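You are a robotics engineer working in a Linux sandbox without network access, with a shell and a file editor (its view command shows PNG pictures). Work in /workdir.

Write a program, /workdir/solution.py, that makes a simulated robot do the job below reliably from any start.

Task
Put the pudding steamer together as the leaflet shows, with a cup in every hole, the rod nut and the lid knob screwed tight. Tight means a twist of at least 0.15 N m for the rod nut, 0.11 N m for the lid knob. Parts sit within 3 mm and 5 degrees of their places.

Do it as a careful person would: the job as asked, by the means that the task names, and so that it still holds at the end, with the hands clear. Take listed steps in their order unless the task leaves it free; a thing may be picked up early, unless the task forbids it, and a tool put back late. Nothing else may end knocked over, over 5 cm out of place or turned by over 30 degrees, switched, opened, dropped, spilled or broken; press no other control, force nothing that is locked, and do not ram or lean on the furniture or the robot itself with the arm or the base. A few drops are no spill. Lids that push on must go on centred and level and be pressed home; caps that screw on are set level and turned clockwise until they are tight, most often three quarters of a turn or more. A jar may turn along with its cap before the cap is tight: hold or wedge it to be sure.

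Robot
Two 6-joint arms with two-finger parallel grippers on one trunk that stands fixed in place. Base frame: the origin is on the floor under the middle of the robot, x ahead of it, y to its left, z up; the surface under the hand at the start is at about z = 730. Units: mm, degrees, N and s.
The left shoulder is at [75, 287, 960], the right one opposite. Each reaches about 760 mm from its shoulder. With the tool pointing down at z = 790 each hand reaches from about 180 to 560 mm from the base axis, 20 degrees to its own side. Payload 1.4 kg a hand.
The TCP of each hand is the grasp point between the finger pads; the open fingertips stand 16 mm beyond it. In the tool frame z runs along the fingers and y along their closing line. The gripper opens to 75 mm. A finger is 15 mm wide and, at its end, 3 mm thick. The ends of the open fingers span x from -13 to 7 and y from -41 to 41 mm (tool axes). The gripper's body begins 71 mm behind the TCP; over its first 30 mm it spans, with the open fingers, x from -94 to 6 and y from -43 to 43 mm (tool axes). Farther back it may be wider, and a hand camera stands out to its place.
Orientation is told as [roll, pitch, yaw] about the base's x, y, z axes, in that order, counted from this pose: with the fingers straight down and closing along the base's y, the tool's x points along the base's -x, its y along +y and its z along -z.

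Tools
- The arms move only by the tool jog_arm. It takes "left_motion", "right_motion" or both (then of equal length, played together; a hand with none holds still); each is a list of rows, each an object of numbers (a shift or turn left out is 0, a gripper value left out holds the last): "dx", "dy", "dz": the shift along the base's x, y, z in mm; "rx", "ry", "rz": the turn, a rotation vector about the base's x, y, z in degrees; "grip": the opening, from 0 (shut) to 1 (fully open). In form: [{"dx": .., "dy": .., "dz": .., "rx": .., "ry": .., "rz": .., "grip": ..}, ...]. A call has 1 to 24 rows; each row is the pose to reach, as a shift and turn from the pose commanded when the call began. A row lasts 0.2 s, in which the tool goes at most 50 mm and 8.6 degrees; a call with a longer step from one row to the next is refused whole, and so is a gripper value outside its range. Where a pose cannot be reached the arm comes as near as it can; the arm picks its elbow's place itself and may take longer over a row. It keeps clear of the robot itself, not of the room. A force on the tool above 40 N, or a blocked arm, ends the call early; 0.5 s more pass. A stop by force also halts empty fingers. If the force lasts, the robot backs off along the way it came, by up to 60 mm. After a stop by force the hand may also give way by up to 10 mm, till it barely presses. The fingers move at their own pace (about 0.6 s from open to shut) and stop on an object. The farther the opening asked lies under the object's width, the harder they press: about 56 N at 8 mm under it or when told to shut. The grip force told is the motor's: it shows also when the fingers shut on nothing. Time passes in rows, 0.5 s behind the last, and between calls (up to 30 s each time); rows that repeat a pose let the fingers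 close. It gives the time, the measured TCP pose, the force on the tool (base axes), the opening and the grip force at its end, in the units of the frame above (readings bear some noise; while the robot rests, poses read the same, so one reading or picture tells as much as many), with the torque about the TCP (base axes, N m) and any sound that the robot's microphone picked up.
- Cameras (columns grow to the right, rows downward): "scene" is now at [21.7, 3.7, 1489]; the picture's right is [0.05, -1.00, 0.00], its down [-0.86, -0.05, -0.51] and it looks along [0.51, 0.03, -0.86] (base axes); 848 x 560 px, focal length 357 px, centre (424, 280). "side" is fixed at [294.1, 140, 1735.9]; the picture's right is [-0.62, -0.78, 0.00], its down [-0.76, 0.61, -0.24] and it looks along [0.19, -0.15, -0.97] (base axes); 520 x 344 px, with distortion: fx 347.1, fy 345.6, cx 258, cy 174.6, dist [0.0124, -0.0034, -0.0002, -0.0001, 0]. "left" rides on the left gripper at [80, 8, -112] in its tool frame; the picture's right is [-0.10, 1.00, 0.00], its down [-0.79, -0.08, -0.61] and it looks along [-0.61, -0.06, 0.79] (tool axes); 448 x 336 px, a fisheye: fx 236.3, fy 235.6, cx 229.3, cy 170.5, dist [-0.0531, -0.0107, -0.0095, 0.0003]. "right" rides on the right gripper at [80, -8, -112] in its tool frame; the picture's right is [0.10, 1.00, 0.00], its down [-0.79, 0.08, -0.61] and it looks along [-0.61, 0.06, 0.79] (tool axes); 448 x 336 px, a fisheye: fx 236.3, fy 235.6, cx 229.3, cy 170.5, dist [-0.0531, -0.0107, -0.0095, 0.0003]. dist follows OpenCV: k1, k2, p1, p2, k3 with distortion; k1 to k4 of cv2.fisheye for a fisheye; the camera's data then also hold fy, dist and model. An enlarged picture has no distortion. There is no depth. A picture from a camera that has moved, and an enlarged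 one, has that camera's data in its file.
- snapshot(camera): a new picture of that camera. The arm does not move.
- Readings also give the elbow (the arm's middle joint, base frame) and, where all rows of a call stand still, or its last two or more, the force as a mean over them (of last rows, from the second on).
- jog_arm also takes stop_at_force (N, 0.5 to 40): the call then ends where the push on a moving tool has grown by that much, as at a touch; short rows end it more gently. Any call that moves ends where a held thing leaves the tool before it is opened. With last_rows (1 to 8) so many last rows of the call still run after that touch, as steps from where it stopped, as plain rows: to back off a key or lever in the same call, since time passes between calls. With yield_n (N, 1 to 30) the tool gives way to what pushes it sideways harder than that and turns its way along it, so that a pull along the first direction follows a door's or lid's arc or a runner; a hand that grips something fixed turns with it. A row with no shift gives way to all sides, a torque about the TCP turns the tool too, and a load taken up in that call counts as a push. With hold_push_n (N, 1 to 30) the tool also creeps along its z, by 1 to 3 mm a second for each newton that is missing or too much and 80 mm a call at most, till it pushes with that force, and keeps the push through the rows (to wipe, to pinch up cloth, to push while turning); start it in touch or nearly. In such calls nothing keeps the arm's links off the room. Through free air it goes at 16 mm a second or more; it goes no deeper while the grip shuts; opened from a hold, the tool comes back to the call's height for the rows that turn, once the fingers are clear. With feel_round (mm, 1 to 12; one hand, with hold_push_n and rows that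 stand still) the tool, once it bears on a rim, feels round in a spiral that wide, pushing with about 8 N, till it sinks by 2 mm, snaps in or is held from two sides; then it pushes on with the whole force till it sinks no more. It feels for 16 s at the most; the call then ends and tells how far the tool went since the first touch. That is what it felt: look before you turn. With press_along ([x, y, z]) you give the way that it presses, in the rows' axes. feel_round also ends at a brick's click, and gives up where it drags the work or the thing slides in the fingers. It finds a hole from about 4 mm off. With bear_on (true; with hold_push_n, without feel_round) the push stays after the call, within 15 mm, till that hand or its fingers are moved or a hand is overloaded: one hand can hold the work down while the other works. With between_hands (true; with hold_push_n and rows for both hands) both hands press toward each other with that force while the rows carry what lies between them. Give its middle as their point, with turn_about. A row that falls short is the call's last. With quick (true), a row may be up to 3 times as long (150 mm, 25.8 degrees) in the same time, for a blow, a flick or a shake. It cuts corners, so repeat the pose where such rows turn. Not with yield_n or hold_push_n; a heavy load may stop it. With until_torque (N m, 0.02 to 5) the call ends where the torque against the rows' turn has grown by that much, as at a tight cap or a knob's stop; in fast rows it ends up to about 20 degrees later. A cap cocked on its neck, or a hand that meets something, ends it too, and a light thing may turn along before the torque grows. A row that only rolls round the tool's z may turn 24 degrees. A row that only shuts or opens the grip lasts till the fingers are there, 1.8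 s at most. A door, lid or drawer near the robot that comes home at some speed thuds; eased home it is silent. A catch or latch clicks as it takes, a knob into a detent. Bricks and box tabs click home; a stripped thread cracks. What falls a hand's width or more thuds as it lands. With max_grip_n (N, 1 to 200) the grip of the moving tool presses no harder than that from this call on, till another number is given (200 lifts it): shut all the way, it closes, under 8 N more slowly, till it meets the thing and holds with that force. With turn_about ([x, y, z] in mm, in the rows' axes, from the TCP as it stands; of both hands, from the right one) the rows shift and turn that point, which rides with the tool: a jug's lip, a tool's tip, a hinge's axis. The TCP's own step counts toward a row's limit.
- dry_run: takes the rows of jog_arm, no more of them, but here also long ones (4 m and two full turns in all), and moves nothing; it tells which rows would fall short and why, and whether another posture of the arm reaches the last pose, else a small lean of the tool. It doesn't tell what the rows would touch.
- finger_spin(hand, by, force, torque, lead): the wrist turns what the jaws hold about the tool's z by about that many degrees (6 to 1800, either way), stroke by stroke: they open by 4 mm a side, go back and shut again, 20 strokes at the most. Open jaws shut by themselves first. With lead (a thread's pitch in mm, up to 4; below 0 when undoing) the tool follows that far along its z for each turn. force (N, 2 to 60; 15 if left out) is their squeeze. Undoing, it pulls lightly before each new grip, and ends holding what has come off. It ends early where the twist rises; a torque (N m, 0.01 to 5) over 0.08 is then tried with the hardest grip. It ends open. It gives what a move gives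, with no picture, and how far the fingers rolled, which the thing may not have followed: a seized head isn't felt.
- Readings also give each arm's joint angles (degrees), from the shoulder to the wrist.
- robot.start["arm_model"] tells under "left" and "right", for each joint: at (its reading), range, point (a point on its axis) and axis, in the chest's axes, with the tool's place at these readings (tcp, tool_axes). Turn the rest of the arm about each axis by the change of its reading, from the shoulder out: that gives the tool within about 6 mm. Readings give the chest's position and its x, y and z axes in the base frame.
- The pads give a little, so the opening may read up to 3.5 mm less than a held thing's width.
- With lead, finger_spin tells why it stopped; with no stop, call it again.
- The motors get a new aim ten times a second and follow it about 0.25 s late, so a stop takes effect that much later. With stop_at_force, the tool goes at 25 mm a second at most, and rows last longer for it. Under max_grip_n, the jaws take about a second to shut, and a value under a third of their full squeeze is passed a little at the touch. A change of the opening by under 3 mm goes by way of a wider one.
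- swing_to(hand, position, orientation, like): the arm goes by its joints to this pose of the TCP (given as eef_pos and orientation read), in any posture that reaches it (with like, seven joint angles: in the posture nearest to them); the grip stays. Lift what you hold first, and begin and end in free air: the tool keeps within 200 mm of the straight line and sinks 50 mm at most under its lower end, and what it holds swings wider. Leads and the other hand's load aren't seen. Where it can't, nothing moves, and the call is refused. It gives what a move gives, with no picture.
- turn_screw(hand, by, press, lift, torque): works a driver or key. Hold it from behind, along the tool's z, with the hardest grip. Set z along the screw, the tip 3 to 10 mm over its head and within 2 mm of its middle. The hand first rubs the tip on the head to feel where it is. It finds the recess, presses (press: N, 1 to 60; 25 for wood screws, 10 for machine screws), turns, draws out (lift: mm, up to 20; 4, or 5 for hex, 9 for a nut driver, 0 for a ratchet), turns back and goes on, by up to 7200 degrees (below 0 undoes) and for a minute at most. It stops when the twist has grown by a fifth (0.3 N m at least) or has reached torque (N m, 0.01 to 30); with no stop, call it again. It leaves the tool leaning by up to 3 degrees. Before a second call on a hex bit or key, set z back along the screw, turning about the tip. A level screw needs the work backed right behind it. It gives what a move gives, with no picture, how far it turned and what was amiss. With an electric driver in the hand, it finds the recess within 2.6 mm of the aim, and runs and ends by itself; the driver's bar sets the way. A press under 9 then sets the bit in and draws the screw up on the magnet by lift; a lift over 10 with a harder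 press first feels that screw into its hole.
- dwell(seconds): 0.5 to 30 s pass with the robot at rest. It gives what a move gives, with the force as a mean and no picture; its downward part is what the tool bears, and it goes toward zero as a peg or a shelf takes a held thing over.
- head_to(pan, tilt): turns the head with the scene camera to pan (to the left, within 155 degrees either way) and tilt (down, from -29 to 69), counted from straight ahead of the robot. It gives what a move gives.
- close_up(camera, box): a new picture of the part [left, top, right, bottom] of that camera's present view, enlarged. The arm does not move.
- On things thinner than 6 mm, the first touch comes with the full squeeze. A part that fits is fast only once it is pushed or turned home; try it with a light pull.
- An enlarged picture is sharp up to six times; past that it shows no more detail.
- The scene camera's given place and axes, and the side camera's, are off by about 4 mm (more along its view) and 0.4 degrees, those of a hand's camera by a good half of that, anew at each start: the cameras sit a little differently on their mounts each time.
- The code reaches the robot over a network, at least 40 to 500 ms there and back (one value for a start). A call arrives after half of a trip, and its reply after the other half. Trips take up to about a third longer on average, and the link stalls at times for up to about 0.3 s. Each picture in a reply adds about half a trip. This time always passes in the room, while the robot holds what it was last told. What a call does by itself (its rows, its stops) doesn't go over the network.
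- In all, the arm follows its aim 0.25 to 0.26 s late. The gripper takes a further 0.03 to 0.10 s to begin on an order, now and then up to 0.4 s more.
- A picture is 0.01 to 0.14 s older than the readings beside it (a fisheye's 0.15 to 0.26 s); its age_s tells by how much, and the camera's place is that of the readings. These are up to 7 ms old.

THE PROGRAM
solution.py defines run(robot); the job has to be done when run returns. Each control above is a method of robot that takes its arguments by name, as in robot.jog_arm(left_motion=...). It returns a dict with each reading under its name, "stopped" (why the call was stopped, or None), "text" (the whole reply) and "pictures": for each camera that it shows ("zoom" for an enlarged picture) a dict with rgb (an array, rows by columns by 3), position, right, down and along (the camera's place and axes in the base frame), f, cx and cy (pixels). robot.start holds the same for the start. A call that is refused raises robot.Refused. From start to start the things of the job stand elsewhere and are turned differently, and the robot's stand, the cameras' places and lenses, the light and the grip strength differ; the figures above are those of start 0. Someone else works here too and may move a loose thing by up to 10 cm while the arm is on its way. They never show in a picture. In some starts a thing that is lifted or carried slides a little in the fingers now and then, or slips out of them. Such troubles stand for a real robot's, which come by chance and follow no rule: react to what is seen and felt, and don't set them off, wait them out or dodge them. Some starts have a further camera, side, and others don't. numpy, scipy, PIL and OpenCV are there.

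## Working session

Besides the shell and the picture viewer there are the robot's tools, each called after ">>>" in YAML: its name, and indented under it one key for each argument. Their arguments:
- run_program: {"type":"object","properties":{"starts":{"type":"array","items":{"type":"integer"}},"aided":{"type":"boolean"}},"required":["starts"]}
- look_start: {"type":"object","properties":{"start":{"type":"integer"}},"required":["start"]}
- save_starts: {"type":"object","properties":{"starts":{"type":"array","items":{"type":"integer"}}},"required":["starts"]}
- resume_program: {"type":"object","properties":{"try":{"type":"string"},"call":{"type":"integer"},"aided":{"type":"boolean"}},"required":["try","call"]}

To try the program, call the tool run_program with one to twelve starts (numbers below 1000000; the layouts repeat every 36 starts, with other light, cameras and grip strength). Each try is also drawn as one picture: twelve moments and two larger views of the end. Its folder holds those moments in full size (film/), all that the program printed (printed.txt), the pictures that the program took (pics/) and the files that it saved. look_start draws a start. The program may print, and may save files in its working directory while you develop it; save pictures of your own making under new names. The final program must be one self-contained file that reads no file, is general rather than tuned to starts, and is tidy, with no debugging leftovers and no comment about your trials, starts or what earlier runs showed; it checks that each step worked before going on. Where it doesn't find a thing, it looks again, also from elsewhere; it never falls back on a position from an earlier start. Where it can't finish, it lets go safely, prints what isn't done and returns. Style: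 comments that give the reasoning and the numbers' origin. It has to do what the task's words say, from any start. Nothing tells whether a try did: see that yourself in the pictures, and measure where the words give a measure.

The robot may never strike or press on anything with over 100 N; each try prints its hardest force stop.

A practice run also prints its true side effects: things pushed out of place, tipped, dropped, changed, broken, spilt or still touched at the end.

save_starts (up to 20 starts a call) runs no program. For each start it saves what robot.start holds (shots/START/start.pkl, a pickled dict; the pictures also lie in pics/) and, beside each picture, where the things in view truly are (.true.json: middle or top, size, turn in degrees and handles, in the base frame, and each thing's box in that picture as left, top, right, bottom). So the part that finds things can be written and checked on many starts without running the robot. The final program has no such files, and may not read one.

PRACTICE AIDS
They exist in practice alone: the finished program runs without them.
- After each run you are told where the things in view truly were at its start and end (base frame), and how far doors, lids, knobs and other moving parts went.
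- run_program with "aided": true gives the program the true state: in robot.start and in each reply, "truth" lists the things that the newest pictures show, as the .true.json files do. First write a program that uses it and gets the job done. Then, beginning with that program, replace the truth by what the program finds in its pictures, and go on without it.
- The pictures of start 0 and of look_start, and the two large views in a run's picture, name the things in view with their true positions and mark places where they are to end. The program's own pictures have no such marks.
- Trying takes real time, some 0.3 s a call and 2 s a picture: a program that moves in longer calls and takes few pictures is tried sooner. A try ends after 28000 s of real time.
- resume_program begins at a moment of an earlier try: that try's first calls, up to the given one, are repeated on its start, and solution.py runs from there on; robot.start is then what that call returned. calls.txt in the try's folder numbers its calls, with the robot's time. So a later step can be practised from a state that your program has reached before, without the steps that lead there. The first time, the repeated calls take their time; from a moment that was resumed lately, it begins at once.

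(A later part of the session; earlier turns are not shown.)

```bash
cd /workdir; cat src/s8_hands.py
```

```text
# ======================================================================================
# Picking parts up and putting them down, with a look before each touch and one after it.
# ======================================================================================

# Where a part is tried next when it does not go in: mm along the camera's line of sight, which is
# the least sure, and across it. The chamfers take up about 1.3 mm.
TRIES = [(0, 0), (1.7, 0), (-1.7, 0), (0, 1.7), (0, -1.7), (3.4, 0), (-3.4, 0), (1.7, 1.7), (-1.7, -1.7), (1.7, -1.7), (-1.7, 1.7)]

TWIST_MARGIN = 0.06  # the wrist's friction adds up to 0.04 N m to the reading, and the rest is for its noise
OFF_CENTRE = 1.2  # of the 3 mm allowed; the cameras tell it to about 1 mm

# Places for a hand to look from, above all parts: the arm's turn outward from the board's middle, its reach,
# the height over the table, the hand's own turn outward, and its pitch.
NEAR_VIEWS = [(15, 340, 185, 0, 5), (5, 420, 175, -25, 25), (0, 370, 160, 35, 20)]
FAR_VIEWS = [(35, 450, 170, -70, 10), (0, 440, 170, 0, 15), (10, 440, 170, 70, 10)]


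class Hands:
    def __init__(self, link, scene):
        self.link, self.scene = link, scene
        self.arms = [Arm(link, name) for name in ("left", "right")]
        self.planner = Planner(scene, self.arms)

    # ---- looking ----

    def pictures(self, arm, focus=()):
        """A picture of the hand's camera and, if points are given, an enlarged one that holds them.
        The joints sometimes creep on for a second after a move, and the pictures are then taken again."""
        for _ in range(5):
            before = arm.read()
            pictures = [Picture(self.link.snapshot(arm.name))]
            pixels = pictures[0].project(carry(inverse(arm.pose() @ arm.mount), np.reshape(focus, (-1, 3))))
            pixels = pixels[pictures[0].inside(pixels, -40)]
            if len(pixels):
                half = np.clip(np.ptp(pixels, axis=0).max() / 2 + 12, 38, 130)
                middle = np.clip((pixels.min(0) + pixels.max(0)) / 2, half, [447 - half, 335 - half])
                pictures.append(Picture(self.link.close_up(arm.name, np.r_[middle - half, middle + half])))
            if length(step_between(before, arm.read())) < 0.3:
                break
        return pictures

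    def find_fingers(self, arm):
        """Measure where the camera sits from the fingers' outline: its given place is off by 2 to 4 mm."""
        tips = carry(arm.pose(), [[5, -50, 16], [5, 50, 16], [5, 0, -25]])
        camera, fingers = Body(arm.mount), Body(np.eye(4), shape=Gripper(arm.opening()))
        fit = Fit(self.pictures(arm, tips), camera, [fingers], [Freedom([camera], [3, 3, 3, 0.25, 0.25, 0.25])])
        if fit.search().refine().support(fingers) < 0.5:
            return False
        arm.mount = fit.pose_of(camera)
        return True

    def locate(self, arm, pictures, freedoms=()):
        """Fit the camera to all known parts, and move those that have a freedom to where they are seen."""
        tool, before, slopes = arm.expect()
        camera = Body(tool @ arm.mount)
        screens = [Body(tool, shape=Gripper(arm.opening()))]
        if arm.held:
            screens.append(Body(tool @ arm.held.pose, arm.held.name))
        parts = [self.scene.board] + self.scene.parts
        root = np.linalg.cholesky(before)
        fit = Fit(pictures, camera, parts, [Freedom([camera] + screens, root, tool[:3, 3]), *freedoms], screens,
                  [Freedom([part], part.doubt, part.middle()) for part in parts]).search().refine()
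        if sum(fit.count(part) for part in parts if fit.support(part) > 0.5) < min(40, sum(map(fit.count, parts)) / 2 - 5):
            raise Trouble(f"the {arm.name} hand's camera does not show what was expected")
        arm.learn(slopes, before, root @ fit.state[:6], root @ fit.spread[:6, :6] @ root.T)
        for part in parts:
            part.pose = fit.pose_of(part, minor=False)
        return fit

    def look_at(self, arm, part, doubt, play=1.0):
        """See where a part at rest is and, if it is on the steamer, how that has moved."""
        freedoms = self.scene.play(play) * self.scene.in_pan(part) + [Freedom([part], doubt, part.middle())]
        support = self.locate(arm, self.pictures(arm, part.skin()), freedoms).support(part)
        if support < 0.45:
            raise Trouble(f"the {part.name} is not where it was expected: {support:.0%} of its edges are seen")

    def inspect_held(self, arm, pictures):
        """Fit the pose of the held part in the tool's axes, searching wider if it has slid in the fingers.
        The lid hangs level from its stud, and its mirroring wall would only mislead about its lean."""
        held, fingers = arm.held, Body(np.eye(4), shape=Gripper(arm.opening()))
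        if abs(arm.opening() - HANDLING[held.name].width) > 4.5:
            raise Trouble(f"the {held.name} has left the fingers")
        doubt = np.array([2, 0.7, 2] + ([0.2] * 3 if held.name == "lid" else [1.5, 3, 1.5]))
        screens = [fingers] + [Body(inverse(arm.pose()) @ pan.pose, "pan") for pan in self.scene.stack()[:1]]
        fit = None
        for scale in (1, 2.5, 4):
            wider = Fit(pictures, Body(arm.mount), [held], [Freedom([held], doubt * [scale, 1, scale, 1, scale, 1], PINCH)], screens)
            if wider.search().refine().support(held) > (fit.support(held) + 0.05 if fit else -1):
                fit = wider
            if fit.support(held) > 0.65:
                break
        if fit.support(held) < 0.35:
            raise Trouble(f"the {held.name} is not seen in the fingers")
        held.pose = fit.pose_of(held)

    def go_to_view(self, arm, turn_out, reach, rise, aside, pitch):
        yaw = heading(self.scene.board.place() - arm.shoulder) + turn_out * arm.side
        place = (arm.shoulder + reach * toward(yaw)) * [1, 1, 0] + (TABLE + rise) * UP
        self.make_way(arm)
        self.travel(arm, pose(tool_axes(yaw + aside * arm.side, pitch), place), FULL_OPENING)

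    def calibrate(self, arm):
        """Learn where an arm's camera sits, and the arm's errors."""
        fingers_found = False
        for view in NEAR_VIEWS:
            self.go_to_view(arm, *view)
            fingers_found = fingers_found or self.find_fingers(arm)
            self.locate(arm, self.pictures(arm))
        arm.calibrated = True

    def look_round(self):
        """Look for missing parts with the hands' cameras, which see behind what hides them from the head."""
        for arm, view in itertools.product(self.arms, FAR_VIEWS + NEAR_VIEWS[:1]):
            if self.scene.missing():
                self.go_to_view(arm, *view)
                pictures = self.pictures(arm)
                self.locate(arm, pictures)
                camera, fingers = Body(arm.pose() @ arm.mount), Body(arm.pose(), shape=Gripper(arm.opening()))
                survey = Survey(self.scene, pictures[0], camera, self.scene.parts, [fingers])
                self.scene.parts += survey.search(self.scene.missing(), lambda part: self.pictures(arm, part.skin())[-1])

    # ---- moving ----

    @staticmethod
    def lifted(arm, tool, height):
        """The pose raised to this height, and drawn in toward the shoulder if it is out of reach there."""
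        inward = unit((arm.shoulder - tool[:3, 3]) * [1, 1, 0])
        for draw in range(0, 120, 10):
            raised = shifted(tool, max(0, height - tool[2, 3]) * UP + draw * inward)
            if arm.reaches(raised, margin=1):
                return raised
        return tool

    def travel(self, arm, goal, grip=None):
        """Go up, across and down to the goal, so that the hand and what it holds pass over everything."""
        start = arm.pose()
        hang, reach = (HANDLING[arm.held.name].height + 15, arm.held.shape.radius + 60) if arm.held else (25, 110)
        height = max(self.scene.highest(start[:3, 3], goal[:3, 3], reach) + hang + 20, min(start[2, 3], goal[2, 3]))
        first, last = self.lifted(arm, start, height), self.lifted(arm, goal, height)
        rising = [joints for joints in map(arm.joints_for, arm.straight(start, first)) if joints is not None] or [arm.target]
        falling = arm.postures([goal] + arm.straight(goal, last))[::-1]
        across = []
        for share in np.linspace(0, 1, 9)[1:-1]:
            joints = rising[-1] + share * (falling[0] - rising[-1])
            raised = arm.joints_for(self.lifted(arm, arm.true_pose(joints), height))
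            across.append(joints if raised is None else raised)
        arm.follow(rising + across + falling, 30.0 if arm.held else 45.0, grip)

    def park(self, arm):
        """To the arm's own side, clear of the board and of the head's view. A held part stays upright."""
        axes = tool_axes(0, np.clip(upright_pitch(arm.held.pose), 0, 55) if arm.held else 0)
        goal = pose(axes, [270, 470 * arm.side, 990] + (axes - DOWN) @ HAND)
        if length(arm.pose()[:3, 3] - goal[:3, 3]) > 30:
            self.travel(arm, goal)

    def make_way(self, arm):
        for other in self.arms:
            if other is not arm:
                self.park(other)

    # ---- taking ----

    def approach(self, arm, part, hold):
        """Bring the open fingers round a part."""
        way, lean = way_off(part), 0 if abs(part.pose[2, 2]) > 0.9999 else 3
        doubt = np.array([2.5, 2.5, 0, lean, lean, 2 + lean])
        if self.scene.in_pan(part):
            doubt = np.array([0, 0, 1, 0, 0, 0]) if part in self.scene.stack() else np.array([2.5, 2.5, 2.5, 3, 3, 3])
        above = headroom(part, part.pose @ inverse(hold))

        def tool(rise):
            return shifted(part.pose @ inverse(hold), rise * way)

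        self.planner.attempt = (arm, part.name, tool(0)[:3, :3])
        self.make_way(arm)
        self.travel(arm, tool(above + RUN_UP), wide_opening(part.name))
        self.scene.ruled_out.append((part.name, part.middle()))
        self.look_at(arm, part, doubt, 2)
        self.scene.ruled_out.pop()
        for _ in range(3):
            arm.land(tool(above), point=PINCH)
            arm.sink(tool(0), 8.0)
            if not self.planner.blind(arm, tool(0)):
                self.look_at(arm, part, doubt / 2)
            miss = carry(inverse(tool(0)) @ arm.pose(), PINCH) - PINCH
            if (abs(miss) < [3, 4, 3]).all():  # a pad is 10 mm wide at its end, and the fingers centre the part
                return
            arm.slide(tool(above), 8.0)
        raise Trouble(f"the fingers came to rest {length(miss):.0f} mm from their place on the {part.name}")

    @staticmethod
    def pinch(arm, name, squeeze):
        for _ in range(2):  # the gripper is sometimes late
            arm.grip(0, squeeze)
            if arm.opening() < HANDLING[name].width + 2:
                break
        if abs(arm.opening() - HANDLING[name].width) > 4.5:
            raise Trouble(f"the fingers closed to {arm.opening():.0f} mm on the {name}")

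    def pick(self, part, move):
        arm, handling = move.arm, HANDLING[part.name]
        self.approach(arm, part, move.hold)
        self.pinch(arm, part.name, handling.squeeze)
        hold = inverse(arm.pose()) @ part.pose
        arm.held = Body(shifted(hold, [0, -carry(hold, handling.height * UP)[1], 0]), part.name)  # the fingers centre it
        self.scene.parts.remove(part)
        self.scene.last_held = part.name
        lifted = shifted(arm.pose(), 35 * UP)
        arm.slide(shifted(lifted, 35 * UP) if self.planner.blind(arm, lifted) else lifted, 8.0)
        self.inspect_held(arm, self.pictures(arm, carry(arm.pose(), arm.held.skin())))

    # ---- putting ----

    def let_go(self, arm, rest, opening):
        """Take off any push, open and rise. Returns the part, which should now have this pose."""
        part = Body(rest, arm.held.name)
        if arm.miss()[2] > 5:
            arm.slide(arm.pose(), 5.0)
        arm.grip(opening)
        arm.held = None
        self.scene.parts.append(part)
        arm.slide(shifted(arm.pose(), 40 * UP), 8.0)
        return part

    def set_down(self, move):
        """Put the held part on a free spot of the board."""
        arm = move.arm
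        goal = move.goal @ inverse(move.hold)
        goal = shifted(goal, (move.goal[2, 3] + (arm.held.shape.skin @ move.goal[2, :3]).min() - carry(goal, arm.held.skin())[:, 2].min()) * UP)
        self.travel(arm, shifted(goal, 25 * UP))
        self.locate(arm, self.pictures(arm))
        arm.land(shifted(goal, 10 * UP), 2.0, 2)
        arm.sink(shifted(goal, -2 * UP), 5.0)
        part = self.let_go(arm, move.rest, wide_opening(arm.held.name))
        self.look_at(arm, part, [4, 4, 0, 0, 0, 2 if standing(part) else 8])

    @staticmethod
    def pass_gate(arm, aim, look, top, play, threaded):
        """Lower the held part through a narrow place; aim gives the tool's pose for a shift from the seat.
        Returns the sideways shift with which it went in.

        Where the part is stopped tells how far the camera misjudges distances, and so also how far the aim is off
        along its line of sight. A threaded part sinks by only 4 to 6 mm, so it first taps the thread's end on purpose."""
        sight = aim(np.zeros(3))[:3, :3] @ (arm.held.place() - arm.mount[:3, 3])
        ahead, slope = unit(sight * [1, 1, 0]), length(sight[:2]) / -sight[2]
        error = None
        for count, (forward, aside) in enumerate([(0, 5.5)] * threaded + TRIES):
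            shift = (forward - 0.8 * slope * (error or 0)) * ahead + aside * np.cross(UP, ahead) + (top + (error or 0)) * UP
            arm.land(aim(shift + 4.5 * UP), play, 5, arm.held.place())
            for depth in (8,) if aside > 5 else (10, 14):
                arm.slide(aim(shift - depth * UP), 5.0)
                height = (carry(arm.pose(), arm.held.place()) - carry(aim(shift), arm.held.place()))[2]
                if aside < 5 and height < (-2.6 if threaded else -4):
                    return shift * [1, 1, 0]
                if height > -1:  # any lower, it may be only the joints' friction that holds it up
                    break
            if error is None:
                error = float(np.clip(height, -3.5, 3.5))
            arm.slide(aim(shift + 5 * UP), 5.0)
            if count:  # the touch may have moved the part in the fingers, or the steamer
                look(1, top)
        raise Trouble(f"the {arm.held.name} does not go into its place")

    @staticmethod
    def lower(arm, aim, shift, seat):
        """Lower the held part from its last gate till it barely touches its seat: a push would also shove it aside.
        Where it sticks on the way, the hand circles a little; if that does not help, its own weight may."""
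        def height():
            return carry(arm.pose(), arm.held.place())[2] - seat.place()[2]

        for _ in range(6):
            goal = max(height() - 22, -2)  # 22 mm beyond a stop, the arm presses with about 15 N
            arm.slide(aim(shift + goal * UP), 8.0)
            if height() < 4:
                return
            if height() > goal + 8:
                arm.follow(arm.postures([aim(shift + 2 * toward(angle) + (height() - 6) * UP) for angle in range(0, 720, 60)]))

    def put(self, arm, seat):
        """Bring the held part to its seat, let it go, and see that it sits."""
        held, gates = arm.held, HANDLING[seat.name].gates
        threaded = seat.name in THREADS

        def delivery():
            yaw = self.planner.delivery(arm, held.pose, seat, reserve=False)[1]
            if yaw is None:
                raise Trouble(f"the {seat.name} cannot be brought to its seat as it is held")
            return yaw

        def aim(shift, angle=0):
            return pose(rz(yaw + angle), seat.target() + shift) @ inverse(held.pose)

        def look(play, gate):
            below = carry(pose(place=seat.place() + (gate - 12) * UP), held.shape.skin)
            pictures = self.pictures(arm, np.r_[carry(arm.pose(), held.skin()), below])
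            self.inspect_held(arm, pictures)
            base = self.scene.one(seat.base)
            fit = self.locate(arm, pictures, self.scene.play(play))
            if fit.count(base) > 20 and fit.support(base) < 0.35:
                raise Trouble(f"the {seat.base} is not where it was seen")

        yaw, hover = delivery(), gates[0][0] + HOVER
        self.travel(arm, aim((hover + RUN_UP) * UP))
        arm.land(aim(hover * UP), 3.0, 2)
        look(2, gates[0][0])
        if seat.yaws() is not None or not arm.reaches(aim(hover * UP), aim(0 * UP), margin=1):
            yaw = delivery()
        for top, play in gates:
            arm.land(aim((top + 4.5) * UP), 2 * play, 3, held.place())
            look(1, top)
            shift = self.pass_gate(arm, aim, look, top, play, threaded)
        height = gates[0][0] - 5 if threaded else 0
        try:
            if threaded:
                arm.follow(arm.postures([aim(shift + height * UP, -angle) for angle in np.linspace(0, FIRST_TURN, 10)]),
                           press=THREADS[seat.name].push)
            else:
                self.lower(arm, aim, shift, seat)
        finally:  # drawn back from here, the part might take the steamer along
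            part = self.let_go(arm, pose(rz(yaw), seat.target() + height * UP), narrow_opening(seat.name))
        seat.part = part  # if it has dragged the steamer along, the two have moved as one
        try:
            self.look_at(arm, part, [1.5, 1.5, 1.5, 1, 1, 2], 1.5)
        finally:
            seat.vacate()
        if not seat.fill(part):
            raise Trouble(f"the {part.name} sits {length(part.place() - seat.place()):.0f} mm off its seat "
                          f"and leans by {lean_of(part.pose):.0f} degrees")

    # ---- screwing ----

    def screw(self, seat):
        """Run a threaded part down in clockwise strokes, watching the gap under it close, then tighten it."""
        part, thread, height = seat.part, THREADS[seat.name], HANDLING[seat.name].height
        arm, pitch, half = self.planner.strokes(part)
        outward = heading(part.place() - arm.shoulder)

        def tool(aside, rise=0):
            return pinching(part.place(height + rise), tool_axes(outward + aside, pitch))

        def arc(start, end, rise=0):
            return arm.postures([tool(aside, rise) for aside in np.linspace(start, end, 2 + int(abs(end - start) / 10))])

        self.approach(arm, part, inverse(tool(half)) @ part.pose)
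        advance, gaps, push = thread.pitch * half / 180, [], thread.firm_push
        while len(gaps) < 15 + 10 / advance:
            gaps.append(part.place()[2] - seat.place()[2])
            stalled = len(gaps) > 8 and np.mean(gaps[-8:-5]) - np.mean(gaps[-3:]) < advance
            if stalled and gaps[-1] > 2.5:
                if gaps[0] - gaps[-1] < 1.5 and gaps[-1] > HANDLING[seat.name].gates[0][0] - 7.5:
                    seat.vacate()  # it has never caught, and can be lifted off
                raise Trouble(f"the {seat.name} does not run down its thread, and stands {gaps[-1]:.0f} mm high")
            firm = stalled or gaps[-1] < 1.0
            arm.slide(tool(half))
            self.pinch(arm, seat.name, 200 if firm else 18)
            end, twist = -half, 0
            if firm:
                end, twist = self.tighten(arm, tool, half, push, thread.twist)
                push = min(push + 2 * (twist > thread.twist), thread.firm_push + 5)
            else:
                arm.follow(arc(half, end), press=thread.push)
            part.pose = shifted(part.pose, -min(advance, max(gaps[-1], 0)) * UP)
            arm.slide(tool(end))
            arm.grip(HANDLING[seat.name].width + 13)
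            arm.follow(arc(end, half, 3) + arm.postures([tool(half)]))
            if firm and seat.name == "nut":
                self.scene.find_turn(self.pictures(arm), Body(arm.pose() @ arm.mount), 2)
            self.look_at(arm, part, [0, 0, 1, 0, 0, 0], 1.5 if firm else 1)
            if twist > thread.twist + TWIST_MARGIN and part.place()[2] - seat.place()[2] < 2:
                seat.done = True
                arm.slide(tool(half, 40), 8.0)
                return
        raise Trouble(f"the {seat.name} does not come tight")

    @staticmethod
    def tighten(arm, tool, half, push, wanted):
        """One stroke in short steps, pressing hard. Returns where it ended, and the twist as a median of its last four steps."""
        arm.slide(tool(half), press=push)
        twists = [0] * 3
        for aside in np.arange(half - 10, -half - 1, -10):
            arm.follow(arm.postures([tool(aside)]), press=push)
            twists.append(arm.reading("torque")[2])
            if np.median(twists[-4:]) > wanted + TWIST_MARGIN:
                break
        return aside, np.median(twists[-4:])

    # ---- moving the stack ----

    def take_stack(self, move):
        """Pinch the tiers by the rod, or by the nut on it, so that the hand can make this step with them."""
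        handle = next((part for part in self.scene.stack() if part.name == "nut"), self.scene.one("footed tier"))

        def strain(option):
            tools = [nudged(handle.pose, share * move) @ inverse(option[1]) for share in (0.5, 1)]
            return max(self.planner.strain(option[0], tool, narrow_opening(handle.name), 40, spare=self.scene.stack()) for tool in tools)

        for _, (arm, hold) in self.planner.grips(handle, strain):
            self.approach(arm, handle, hold)
            self.pinch(arm, handle.name, HANDLING[handle.name].squeeze)
            return arm
        raise Trouble("no arm can move the tiers")

    def leave_stack(self, arm, play):
        arm.grip(arm.opening() + 12)
        arm.slide(shifted(arm.pose(), 35 * UP), 8.0)
        self.see_stack(arm, play)

    def see_stack(self, arm, play):
        pan = self.scene.one("pan")
        if self.locate(arm, self.pictures(arm, pan.skin()), self.scene.play(play)).support(pan) < 0.45:
            raise Trouble("the pan is not where it was expected")

    def pull_pan(self, pull):
        """Slide the pan over the board by the footed tier, which bears against its wall."""
        arm = self.take_stack(np.r_[pull, 0, 0, 0])
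        start = arm.pose()
        try:
            arm.slide(shifted(start, pull), 10.0, press=2)
            arm.slide(shifted(start, pull - arm.miss()[:3] * [1, 1, 0]), 10.0, press=2)  # the drag holds the hand back
        finally:
            for part in self.scene.stack():
                part.pose = shifted(part.pose, (arm.pose() - start)[:3, 3] * [1, 1, 0])
        arm.slide(arm.pose())
        self.leave_stack(arm, 3)

    def tiers_off(self):
        """The step that puts the tiers in the pan's middle and, once the nut is on, turns them as the leaflet shows
        them: with a cup square to the handles. That turn is clockwise, so as not to undo the nut."""
        tier, pan = self.scene.one("footed tier"), self.scene.one("pan")
        angle = wrap(yaw_of(pan) + 30 - yaw_of(tier) + 22, 60) - 22 if any(part.name == "nut" for part in self.scene.stack()) else 0
        return np.r_[(pan.place() - tier.place())[:2], 0, 0, 0, angle]

    def centre_tiers(self, tolerance):
        """Lift the tiers by a few mm and set them down in their place. What one try misses by, the next allows for."""
        tier, allowance = self.scene.one("footed tier"), np.zeros(6)
        for _ in range(4):
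            if length(self.tiers_off()[:2]) < tolerance and abs(self.tiers_off()[5]) < 3:
                return
            arm = self.take_stack(self.tiers_off())
            self.see_stack(arm, 1.5)
            step, start, pivot = self.tiers_off(), arm.pose(), tier.place()
            arm.slide(shifted(start, 6 * UP), 4.0)
            tools = [nudged(start, share * (step + allowance), pivot) for share in np.linspace(0, 1, 8)]
            arm.follow(arm.postures([shifted(tool, 6 * UP) for tool in tools]))
            arm.land(shifted(tools[-1], 3 * UP), 0.6, 6, carry(inverse(start), pivot), 5.0)
            arm.slide(tools[-1], 4.0)
            for part in self.scene.load_of(tier):
                part.pose = nudged(part.pose, step, pivot)
            self.leave_stack(arm, 2)
            allowance[:2] += 0.7 * self.tiers_off()[:2]
        if length(self.tiers_off()[:2]) > tolerance + 1:
            raise Trouble(f"the tiers stand {length(self.tiers_off()[:2]):.1f} mm off the pan's middle")

    # ---- after trouble ----

    @staticmethod
    def loosen(arm):
        """Forget a part that has left the fingers, and let go of what has to stay where it is."""
        if arm.held and abs(arm.opening() - HANDLING[arm.held.name].width) < 4.5:
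            return
        arm.held = None
        if arm.pose()[2, 3] < TABLE + 190:
            arm.slide(arm.pose())
            arm.grip(min(arm.opening() + 10, 66) if arm.reading("gripper_force") > 3 else arm.opening())

    def put_aside(self, arm):
        """Put what an arm holds down on the board, upright if it can."""
        if not arm.held:
            return
        spots = self.planner.spots(arm, arm.held.name, [])
        for lying in (False, True):
            for move in self.planner.set_downs(arm, arm.held.name, arm.held.pose, spots, lying):
                return self.set_down(move)
        raise Trouble(f"there is no room to put the {arm.held.name} down")

    def let_go_if_low(self, arm):
        """Release a part that has been stopped on its way down: it then rests on whatever stopped it."""
        if arm.held and carry(arm.pose(), arm.held.skin())[:, 2].min() < TABLE + 60:
            self.let_go(arm, arm.pose() @ arm.held.pose, wide_opening(arm.held.name))
```

```bash
cd /workdir; cat src/s6_scene.py src/s9_job.py
```

```text
# ======================================================================================
# What is known of the table: where each part lies, and which seats have been filled.
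# ======================================================================================

# The leaflet's steps in order: a part, the part that carries it, and where its underside rests on that one.
# A cup hangs in its hole by its shoulder, which is 19.8 mm above its bottom.
LEAFLET = ([("footed tier", "pan", (0, 0, 2.4))] + [("cup", "footed tier", (*hole, 25.7 - 19.8)) for hole in HOLES]
           + [("tube", "footed tier", (0, 0, 25.7)), ("flat tier", "footed tier", (0, 0, 65.7))]
           + [("cup", "flat tier", (*hole, 2.2 - 19.8)) for hole in HOLES]
           + [("nut", "footed tier", (0, 0, 81.7)), ("lid", "pan", (0, 0, 34)), ("knob", "lid", (0, 0, 87.6))])

# Where a part is pinched (the height on its axis, its width there) and with how many N. The fingertips stay
# 1 to 2 mm above the plate under the flat tier's hub, the dome under the lid's stud, and the plate round a
# cup in its hole. Gates are the narrow places on its way down: their height over the seat, and the play there.
Handling = namedtuple("Handling", "height width squeeze gates")
HANDLING = {"footed tier": Handling(80, 8, 200, [(45, 4), (8, 1.5)]), "cup": Handling(31, 50, 15, [(20, 2)]),
            "tube": Handling(27, 16, 20, [(67.7, 0.8)]), "flat tier": Handling(12, 16, 200, [(27.7, 0.8)]),
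            "nut": Handling(12, 24.5, 25, [(11.7, 0.6)]), "lid": Handling(96.5, 6, 200, [(68, 3), (11.3, 1)]),
            "knob": Handling(18, 32, 25, [(10.4, 0.6)])}

# A threaded part's pitch, the push that keeps it on the thread, and the twist asked for. Whatever carries it turns
# along in the pan once it is tight, so the hand pins that down: each N of firm push holds about 0.01 N m.
Thread = namedtuple("Thread", "pitch push firm_push twist")
THREADS = {"nut": Thread(1.25, 4, 23, 0.15), "knob": Thread(1.0, 3, 17, 0.11)}


def yaw_of(part):
    return heading(part.pose[:3, 0])


class Seat:
    """The place of one part in the steamer."""

    def __init__(self, scene, name, base, point):
        self.scene, self.name, self.base, self.point = scene, name, base, point
        self.part, self.done = None, False  # a threaded part is in its seat before that step is done

    def place(self):
        return carry(self.scene.one(self.base).pose, self.point)

    def target(self):
        """Where to aim. The flat tier turns at a touch, so a cup aimed a little beside its hole brings it back
        into line with the tier below: 1.5 degrees ahead of that, as the nut will drag it by so much."""
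        base, angle = self.scene.one(self.base), 0
        if self.base == "flat tier":
            angle = np.clip(wrap(yaw_of(self.scene.one("footed tier")) + 1.5 - yaw_of(base), 120), -3, 3)
        return carry(base.pose @ pose(rz(angle)), self.point)

    def yaws(self):
        """The turns that the part may have, if any matter: the leaflet shows the tiers' holes over each other."""
        return yaw_of(self.scene.one(self.base)) + np.array([0, 120, 240]) if self.name == "flat tier" else None

    def fill(self, part):
        """Note a part as fitted if it sits level here; a threaded one need only be on its thread."""
        handling, threaded = HANDLING[self.name], self.name in THREADS
        off = part.place(handling.height) - self.place() - handling.height * UP
        if length(off[:2]) > 4.5 or off[2] > (handling.gates[0][0] - 1 if threaded else 3) or lean_of(part.pose) > 4:
            return False
        # The pan leaves the footed tier and the lid some play; everything else is centred by what carries it.
        part.pose = pose(rz(yaw_of(part)), self.place() + off * [self.base == "pan", self.base == "pan", threaded])
        part.doubt, self.part, self.done = KNOWN, part, not threaded
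        return True

    def vacate(self):
        self.part, self.done = None, False


class Scene:
    def __init__(self, link):
        self.link, self.camera, self.board = link, None, None
        self.parts = []  # all that are at rest; a part in the fingers is not among them
        self.clutter = None  # where other things stand beside the board
        self.seats = [Seat(self, *step) for step in LEAFLET]
        self.ruled_out = []  # names and places of parts that the head seemed to see, and a hand did not
        self.last_held = None  # the name of the part that was picked up last

    def one(self, name):
        for part in self.parts:
            if part.name == name:
                return part
        raise Trouble(f"the {name} has not been found")

    def load_of(self, base):
        """A part with all that has been fitted to it."""
        return [base] + [rider for seat in self.seats if seat.part and seat.base == base.name for rider in self.load_of(seat.part)]

    def stack(self):
        return [rider for part in self.parts if part.name == "pan" for rider in self.load_of(part)]

    def loose(self):
        stack = self.stack()
        return [part for part in self.parts if part not in stack]

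    def play(self, scale=1.0):
        """How the pan and the parts in it may have slid and turned at a touch. What is hidden is taken to have stayed:
        of the tiers, only the upper one shows its turn, and the nut ties the lower one to it."""
        fitted = {part.name for part in self.stack()}
        doubts = {"pan": (1, 1), "lid": (1, 0)} if "lid" in fitted else {"pan": (1, 1), "footed tier": (1.5, 2)}
        if "flat tier" in fitted and "nut" not in fitted:
            doubts.update({"footed tier": (1.5, 0), "flat tier": (0, 2)})
        return [Freedom(self.load_of(self.one(name)), scale * np.array([shift, shift, 0, 0, 0, angle]))
                for name, (shift, angle) in doubts.items() if name in fitted]

    def in_pan(self, part):
        pan = self.one("pan")
        return bool(level_distance(part.middle(), pan.place()) < pan.shape.radius)

    # ---- room ----

    def ground(self, points, margin=1.0):
        """The height of what lies under these points: the board, the table, or nothing in front of it."""
        local = carry(inverse(self.board.pose), points)
        on_board = (abs(local[..., :2]) < BOARD_HALF + margin).all(-1)
        return np.where(on_board, TABLE + BOARD_THICKNESS, np.where(local[..., 0] < -BOARD_HALF[0] - 85, 0, TABLE))

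    @staticmethod
    def room_at_robot(points):
        """How near points come to the robot itself, as dry_run and the pictures tell it: a shelf, the trunk and two posts."""
        x, y, z = points.T
        return min(np.maximum(x - 170, z - 860).min(), x.min() - 115, np.hypot(x - 60, abs(y) - 300).min() - 70)

    def distance(self, points, spare=()):
        """How near points come to anything. The surfaces' heights are known best, and count 2 mm farther."""
        least = min((points[:, 2] - self.ground(points)).min() + 2, self.room_at_robot(points))
        return min([least] + [part.distance(points) for part in [self.board] + self.parts if part not in spare])

    def room_beside(self, points):
        """How near points come to the things beside the board. Their height is not seen; a tray's or a pile of cloth's is taken."""
        return np.maximum(self.clutter.query(points[:, :2], distance_upper_bound=20)[0] - 3, points[:, 2] - TABLE - 52).min()

    def highest(self, start, end, reach):
        """The top of the highest thing within reach of the way from start to end."""
        way = np.linspace(start[:2], end[:2], 20)
        return max([TABLE + 60] + [part.skin()[:, 2].max() for part in self.parts
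                                   if np.linalg.norm(way - part.middle()[:2], axis=1).min() < reach + part.shape.radius])

    # ---- looking with the head ----

    def head_picture(self):
        """An enlarged picture of the board and its surroundings. The first one also tells how the camera really leans."""
        wide = Picture(self.link.snapshot("scene"))
        camera = self.camera or Body(wide.pose)
        board = find_board(wide, camera)
        region = [level_grid(shifted(board.pose, height * UP), -260, 200, 380, 20.0).reshape(-1, 3) for height in (-12, 80)]
        picture = mosaic(self.link, wide, camera, np.concatenate(region))
        freedoms = [Freedom([board], [3, 3, 0, 0, 0, 0.5])] + ([] if self.camera else [Freedom([camera], [0, 0, 5, 0.4, 0.4, 0])])
        fit = Fit([picture], camera, [board], freedoms).search().refine()
        board.pose, camera.pose = fit.pose_of(board), fit.pose_of(camera)
        self.board, self.camera = board, camera
        return picture

    def find_turn(self, pictures, camera, doubt):
        """Find how the tiers have turned in the pan: they turn along with the nut once it is tight."""
        tier = self.one("footed tier")
        load, trials = self.load_of(tier), []
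        poses, pivot = [part.pose for part in load], tier.place()
        for angle in range(-110, 10, 5):
            parts = [Body(turned(frame, rz(angle), pivot), part.name) for part, frame in zip(load, poses)]
            fit = Fit(pictures, camera, parts, [Freedom(parts, [doubt, doubt, 0, 0, 0, 2])], [self.one("pan")]).search().refine((3, 2))
            trials.append((sum(fit.support(part) * fit.count(part) for part in parts), angle + 2 * fit.state[-1]))
        for part, frame in zip(load, poses):
            part.pose = turned(frame, rz(max(trials)[1]), pivot)

    def follow_stack(self, picture):
        """Bring the pan and what is in it up to date. Returns the seats in which the part is no longer seen."""
        stack, pan = self.stack(), self.one("pan")
        if Fit([picture], self.camera, stack, self.play(2.5)).search().refine().support(pan) < 0.5:
            for found in Survey(self, picture, self.camera, []).search(["pan"]):
                start, angle = pan.place(), wrap(yaw_of(found) - yaw_of(pan), 180)
                for part in stack:
                    part.pose = shifted(turned(part.pose, rz(angle), start), found.place() - start)
        if any(part.name == "nut" for part in stack) and not any(part.name == "lid" for part in stack):
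            self.find_turn([picture], self.camera, 2.5)
        fit = Fit([picture], self.camera, stack, self.play(2.5), minor=[Freedom([part], part.doubt) for part in stack]).search().refine()
        for part in stack:
            part.pose = fit.pose_of(part, minor=False)
        return [seat for seat in self.seats if seat.part and len(self.load_of(seat.part)) == 1
                and fit.count(seat.part) > 60 and fit.support(seat.part) < 0.3]

    def search_stack(self, picture, name, everywhere):
        """Look for a part that has come to rest on the steamer: level or askew in an empty seat, or else anywhere on top.
        A part in a seat meets over 70 % of its edges, and an empty seat under 60 %."""
        stack, pan = self.stack(), self.one("pan")

        def tried(frame, doubt):
            part = Body(frame, name)
            fit = Fit([picture], self.camera, [part], [Freedom([part], doubt, part.middle())], stack).search().refine()
            part.pose, part.doubt = fit.pose_of(part), np.array([1.5, 1.5, 1.5, 2, 2, 2])
            return fit.support(part) * min(1, fit.count(part) / 60), part

        found = [(0, None, None)]
        for seat in self.seats:
            if seat.name == name and not seat.part and any(part.name == seat.base for part in stack):
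                for yaw, rise in itertools.product(range(0, PERIODS.get(name, 1), 15), np.arange(0, HANDLING[name].gates[0][0] + 5, 7)):
                    frame = pose(rz(yaw), seat.place() + rise * UP)
                    merit, part = tried(frame, [1, 1, 3, 0, 0, 5 * (name in PERIODS)])
                    found += [(merit + 0.08, part, seat), (*tried(frame, [4, 4, 3, 8, 8, 5 * (name in PERIODS)]), seat)]
        if everywhere and name in LEANS:
            guesses = []
            for point, lean in itertools.product(level_grid(pan.pose, -60, 61, 60.5, 20.0).reshape(-1, 3), (0, *LEANS[name][:2])):
                for way in range(0, 360 if lean % 180 else 1, 30):
                    part = Body(resting(SHAPES[name], rz(way) @ ry(lean), point), name)
                    while min(other.distance(part.skin()) for other in stack) < -1:
                        part.pose = shifted(part.pose, 4 * UP)
                    fit = Fit([picture], self.camera, [part], [Freedom([part], [5, 5, 0, 0, 0, 0])], stack)
                    fit.draw()
                    guesses.append((fit.score(RANDOM.uniform(-2, 2, (80, 2)), 3, 0.3).max() * min(1, fit.count(part) / 60), part.pose))
            for _, frame in sorted(guesses, key=lambda entry: -entry[0])[:25]:
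                merit, part = tried(frame, [6, 6, 3, 12, 12, 12])
                found.append((merit - 0.05, part, None))
        merit, part, seat = max(found, key=lambda entry: entry[0])
        if merit > (0.6 if everywhere else 0.72) and not any(level_distance(part.middle(), place) < 10 for _, place in self.ruled_out):
            self.parts.append(part)
            if seat:
                seat.fill(part)

    def missing(self, held=()):
        names = [part.name for part in self.parts + list(held)]
        return [name for name, count in STOCK.items() for _ in range(count - names.count(name))]

    def survey(self, held):
        """Find all parts anew but those that are held; the arms must be out of the head's view."""
        picture = self.head_picture()
        doubted = self.follow_stack(picture) if self.stack() else []
        survey = Survey(self, picture, self.camera, self.stack())
        for part in self.loose():
            survey.confirm(part)
        self.parts = list(survey.known)
        if self.last_held in self.missing(held) and self.stack():
            self.search_stack(picture, self.last_held, everywhere=False)
        for part in survey.search(self.missing(held) + [seat.name for seat in doubted]):
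            if part.name not in self.missing(held):  # one too many: it has been knocked out of its seat
                seat = next(seat for seat in doubted if seat.part and seat.name == part.name)
                self.parts.remove(seat.part)
                seat.vacate()
            self.parts.append(part)
        self.clutter = KDTree(survey.clutter()[:, :2])
        if self.last_held in self.missing(held) and self.stack():
            self.search_stack(picture, self.last_held, everywhere=True)
# ======================================================================================
# The job: the leaflet's steps, one after the other, with a fresh look after any trouble.
# ======================================================================================

MOST_TRIES = 12  # moves in a row that get the job no further; a seat takes three at most if all goes well
MOST_PULLS = 4


class Job:
    def __init__(self, robot):
        self.link = Link(robot)
        self.scene = Scene(self.link)
        self.hands = Hands(self.link, self.scene)
        self.pulls, self.sure = 0, False

    def left_to_do(self):
        return [seat for seat in self.scene.seats if not seat.done]

    def clear_hands(self):
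        for arm in self.hands.arms:
            self.hands.loosen(arm)
            self.hands.park(arm)

    def take_stock(self):
        """Find everything anew, and empty the hands."""
        scene, hands = self.scene, self.hands
        self.clear_hands()
        if scene.camera is None:
            self.link.call("head_to", pan=0, tilt=55)
        scene.survey([arm.held for arm in hands.arms if arm.held])
        for arm in hands.arms:
            hands.put_aside(arm)
            if not arm.calibrated:
                hands.calibrate(arm)
        hands.look_round()
        self.sure = True

    def step(self, seat):
        """Do the next thing that a seat needs."""
        hands = self.hands
        if seat.part:
            hands.screw(seat)
            return
        if seat.base == "footed tier" and seat.name != "nut":  # the rod is still bare, and can be pinched
            while self.pulls < MOST_PULLS and length(hands.planner.pull()):
                self.pulls += 1
                hands.pull_pan(hands.planner.pull())
            hands.centre_tiers(2 * OFF_CENTRE)
        if seat.name == "lid":  # turning the nut has pushed the tiers about in the pan, and the lid will hide them
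            hands.centre_tiers(OFF_CENTRE)
        move, part = hands.planner.choose(seat)
        hands.pick(part, move)
        if move.goal is None:
            hands.put(move.arm, seat)
        else:
            hands.set_down(move)

    def give_up(self):
        """Put down what is still held, and draw the hands back."""
        for arm in self.hands.arms:
            for deed in (self.hands.loosen, self.hands.put_aside, self.hands.let_go_if_low, self.hands.park):
                try:
                    deed(arm)
                except Trouble as trouble:
                    print(f"While clearing the {arm.name} hand: {trouble}.")
        print("Not done: " + (", ".join(seat.name for seat in self.left_to_do()) or "the last check") + ".")

    def run(self):
        planner, tries, least_left = self.hands.planner, 0, len(LEAFLET)
        while tries < MOST_TRIES:
            try:
                if not self.sure or not self.left_to_do():
                    self.take_stock()
                if not self.left_to_do():
                    print("The steamer is put together.")
                    return
                self.step(self.left_to_do()[0])
            except Trouble as trouble:
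                print(f"Setback: {trouble}.")
                self.sure = False
                planner.failures += [planner.attempt] if planner.attempt else []
            tries, planner.attempt = tries + 1, None
            if len(self.left_to_do()) < least_left:
                tries, least_left, planner.failures = 0, len(self.left_to_do()), []
        self.give_up()


def run(robot):
    Job(robot).run()
```

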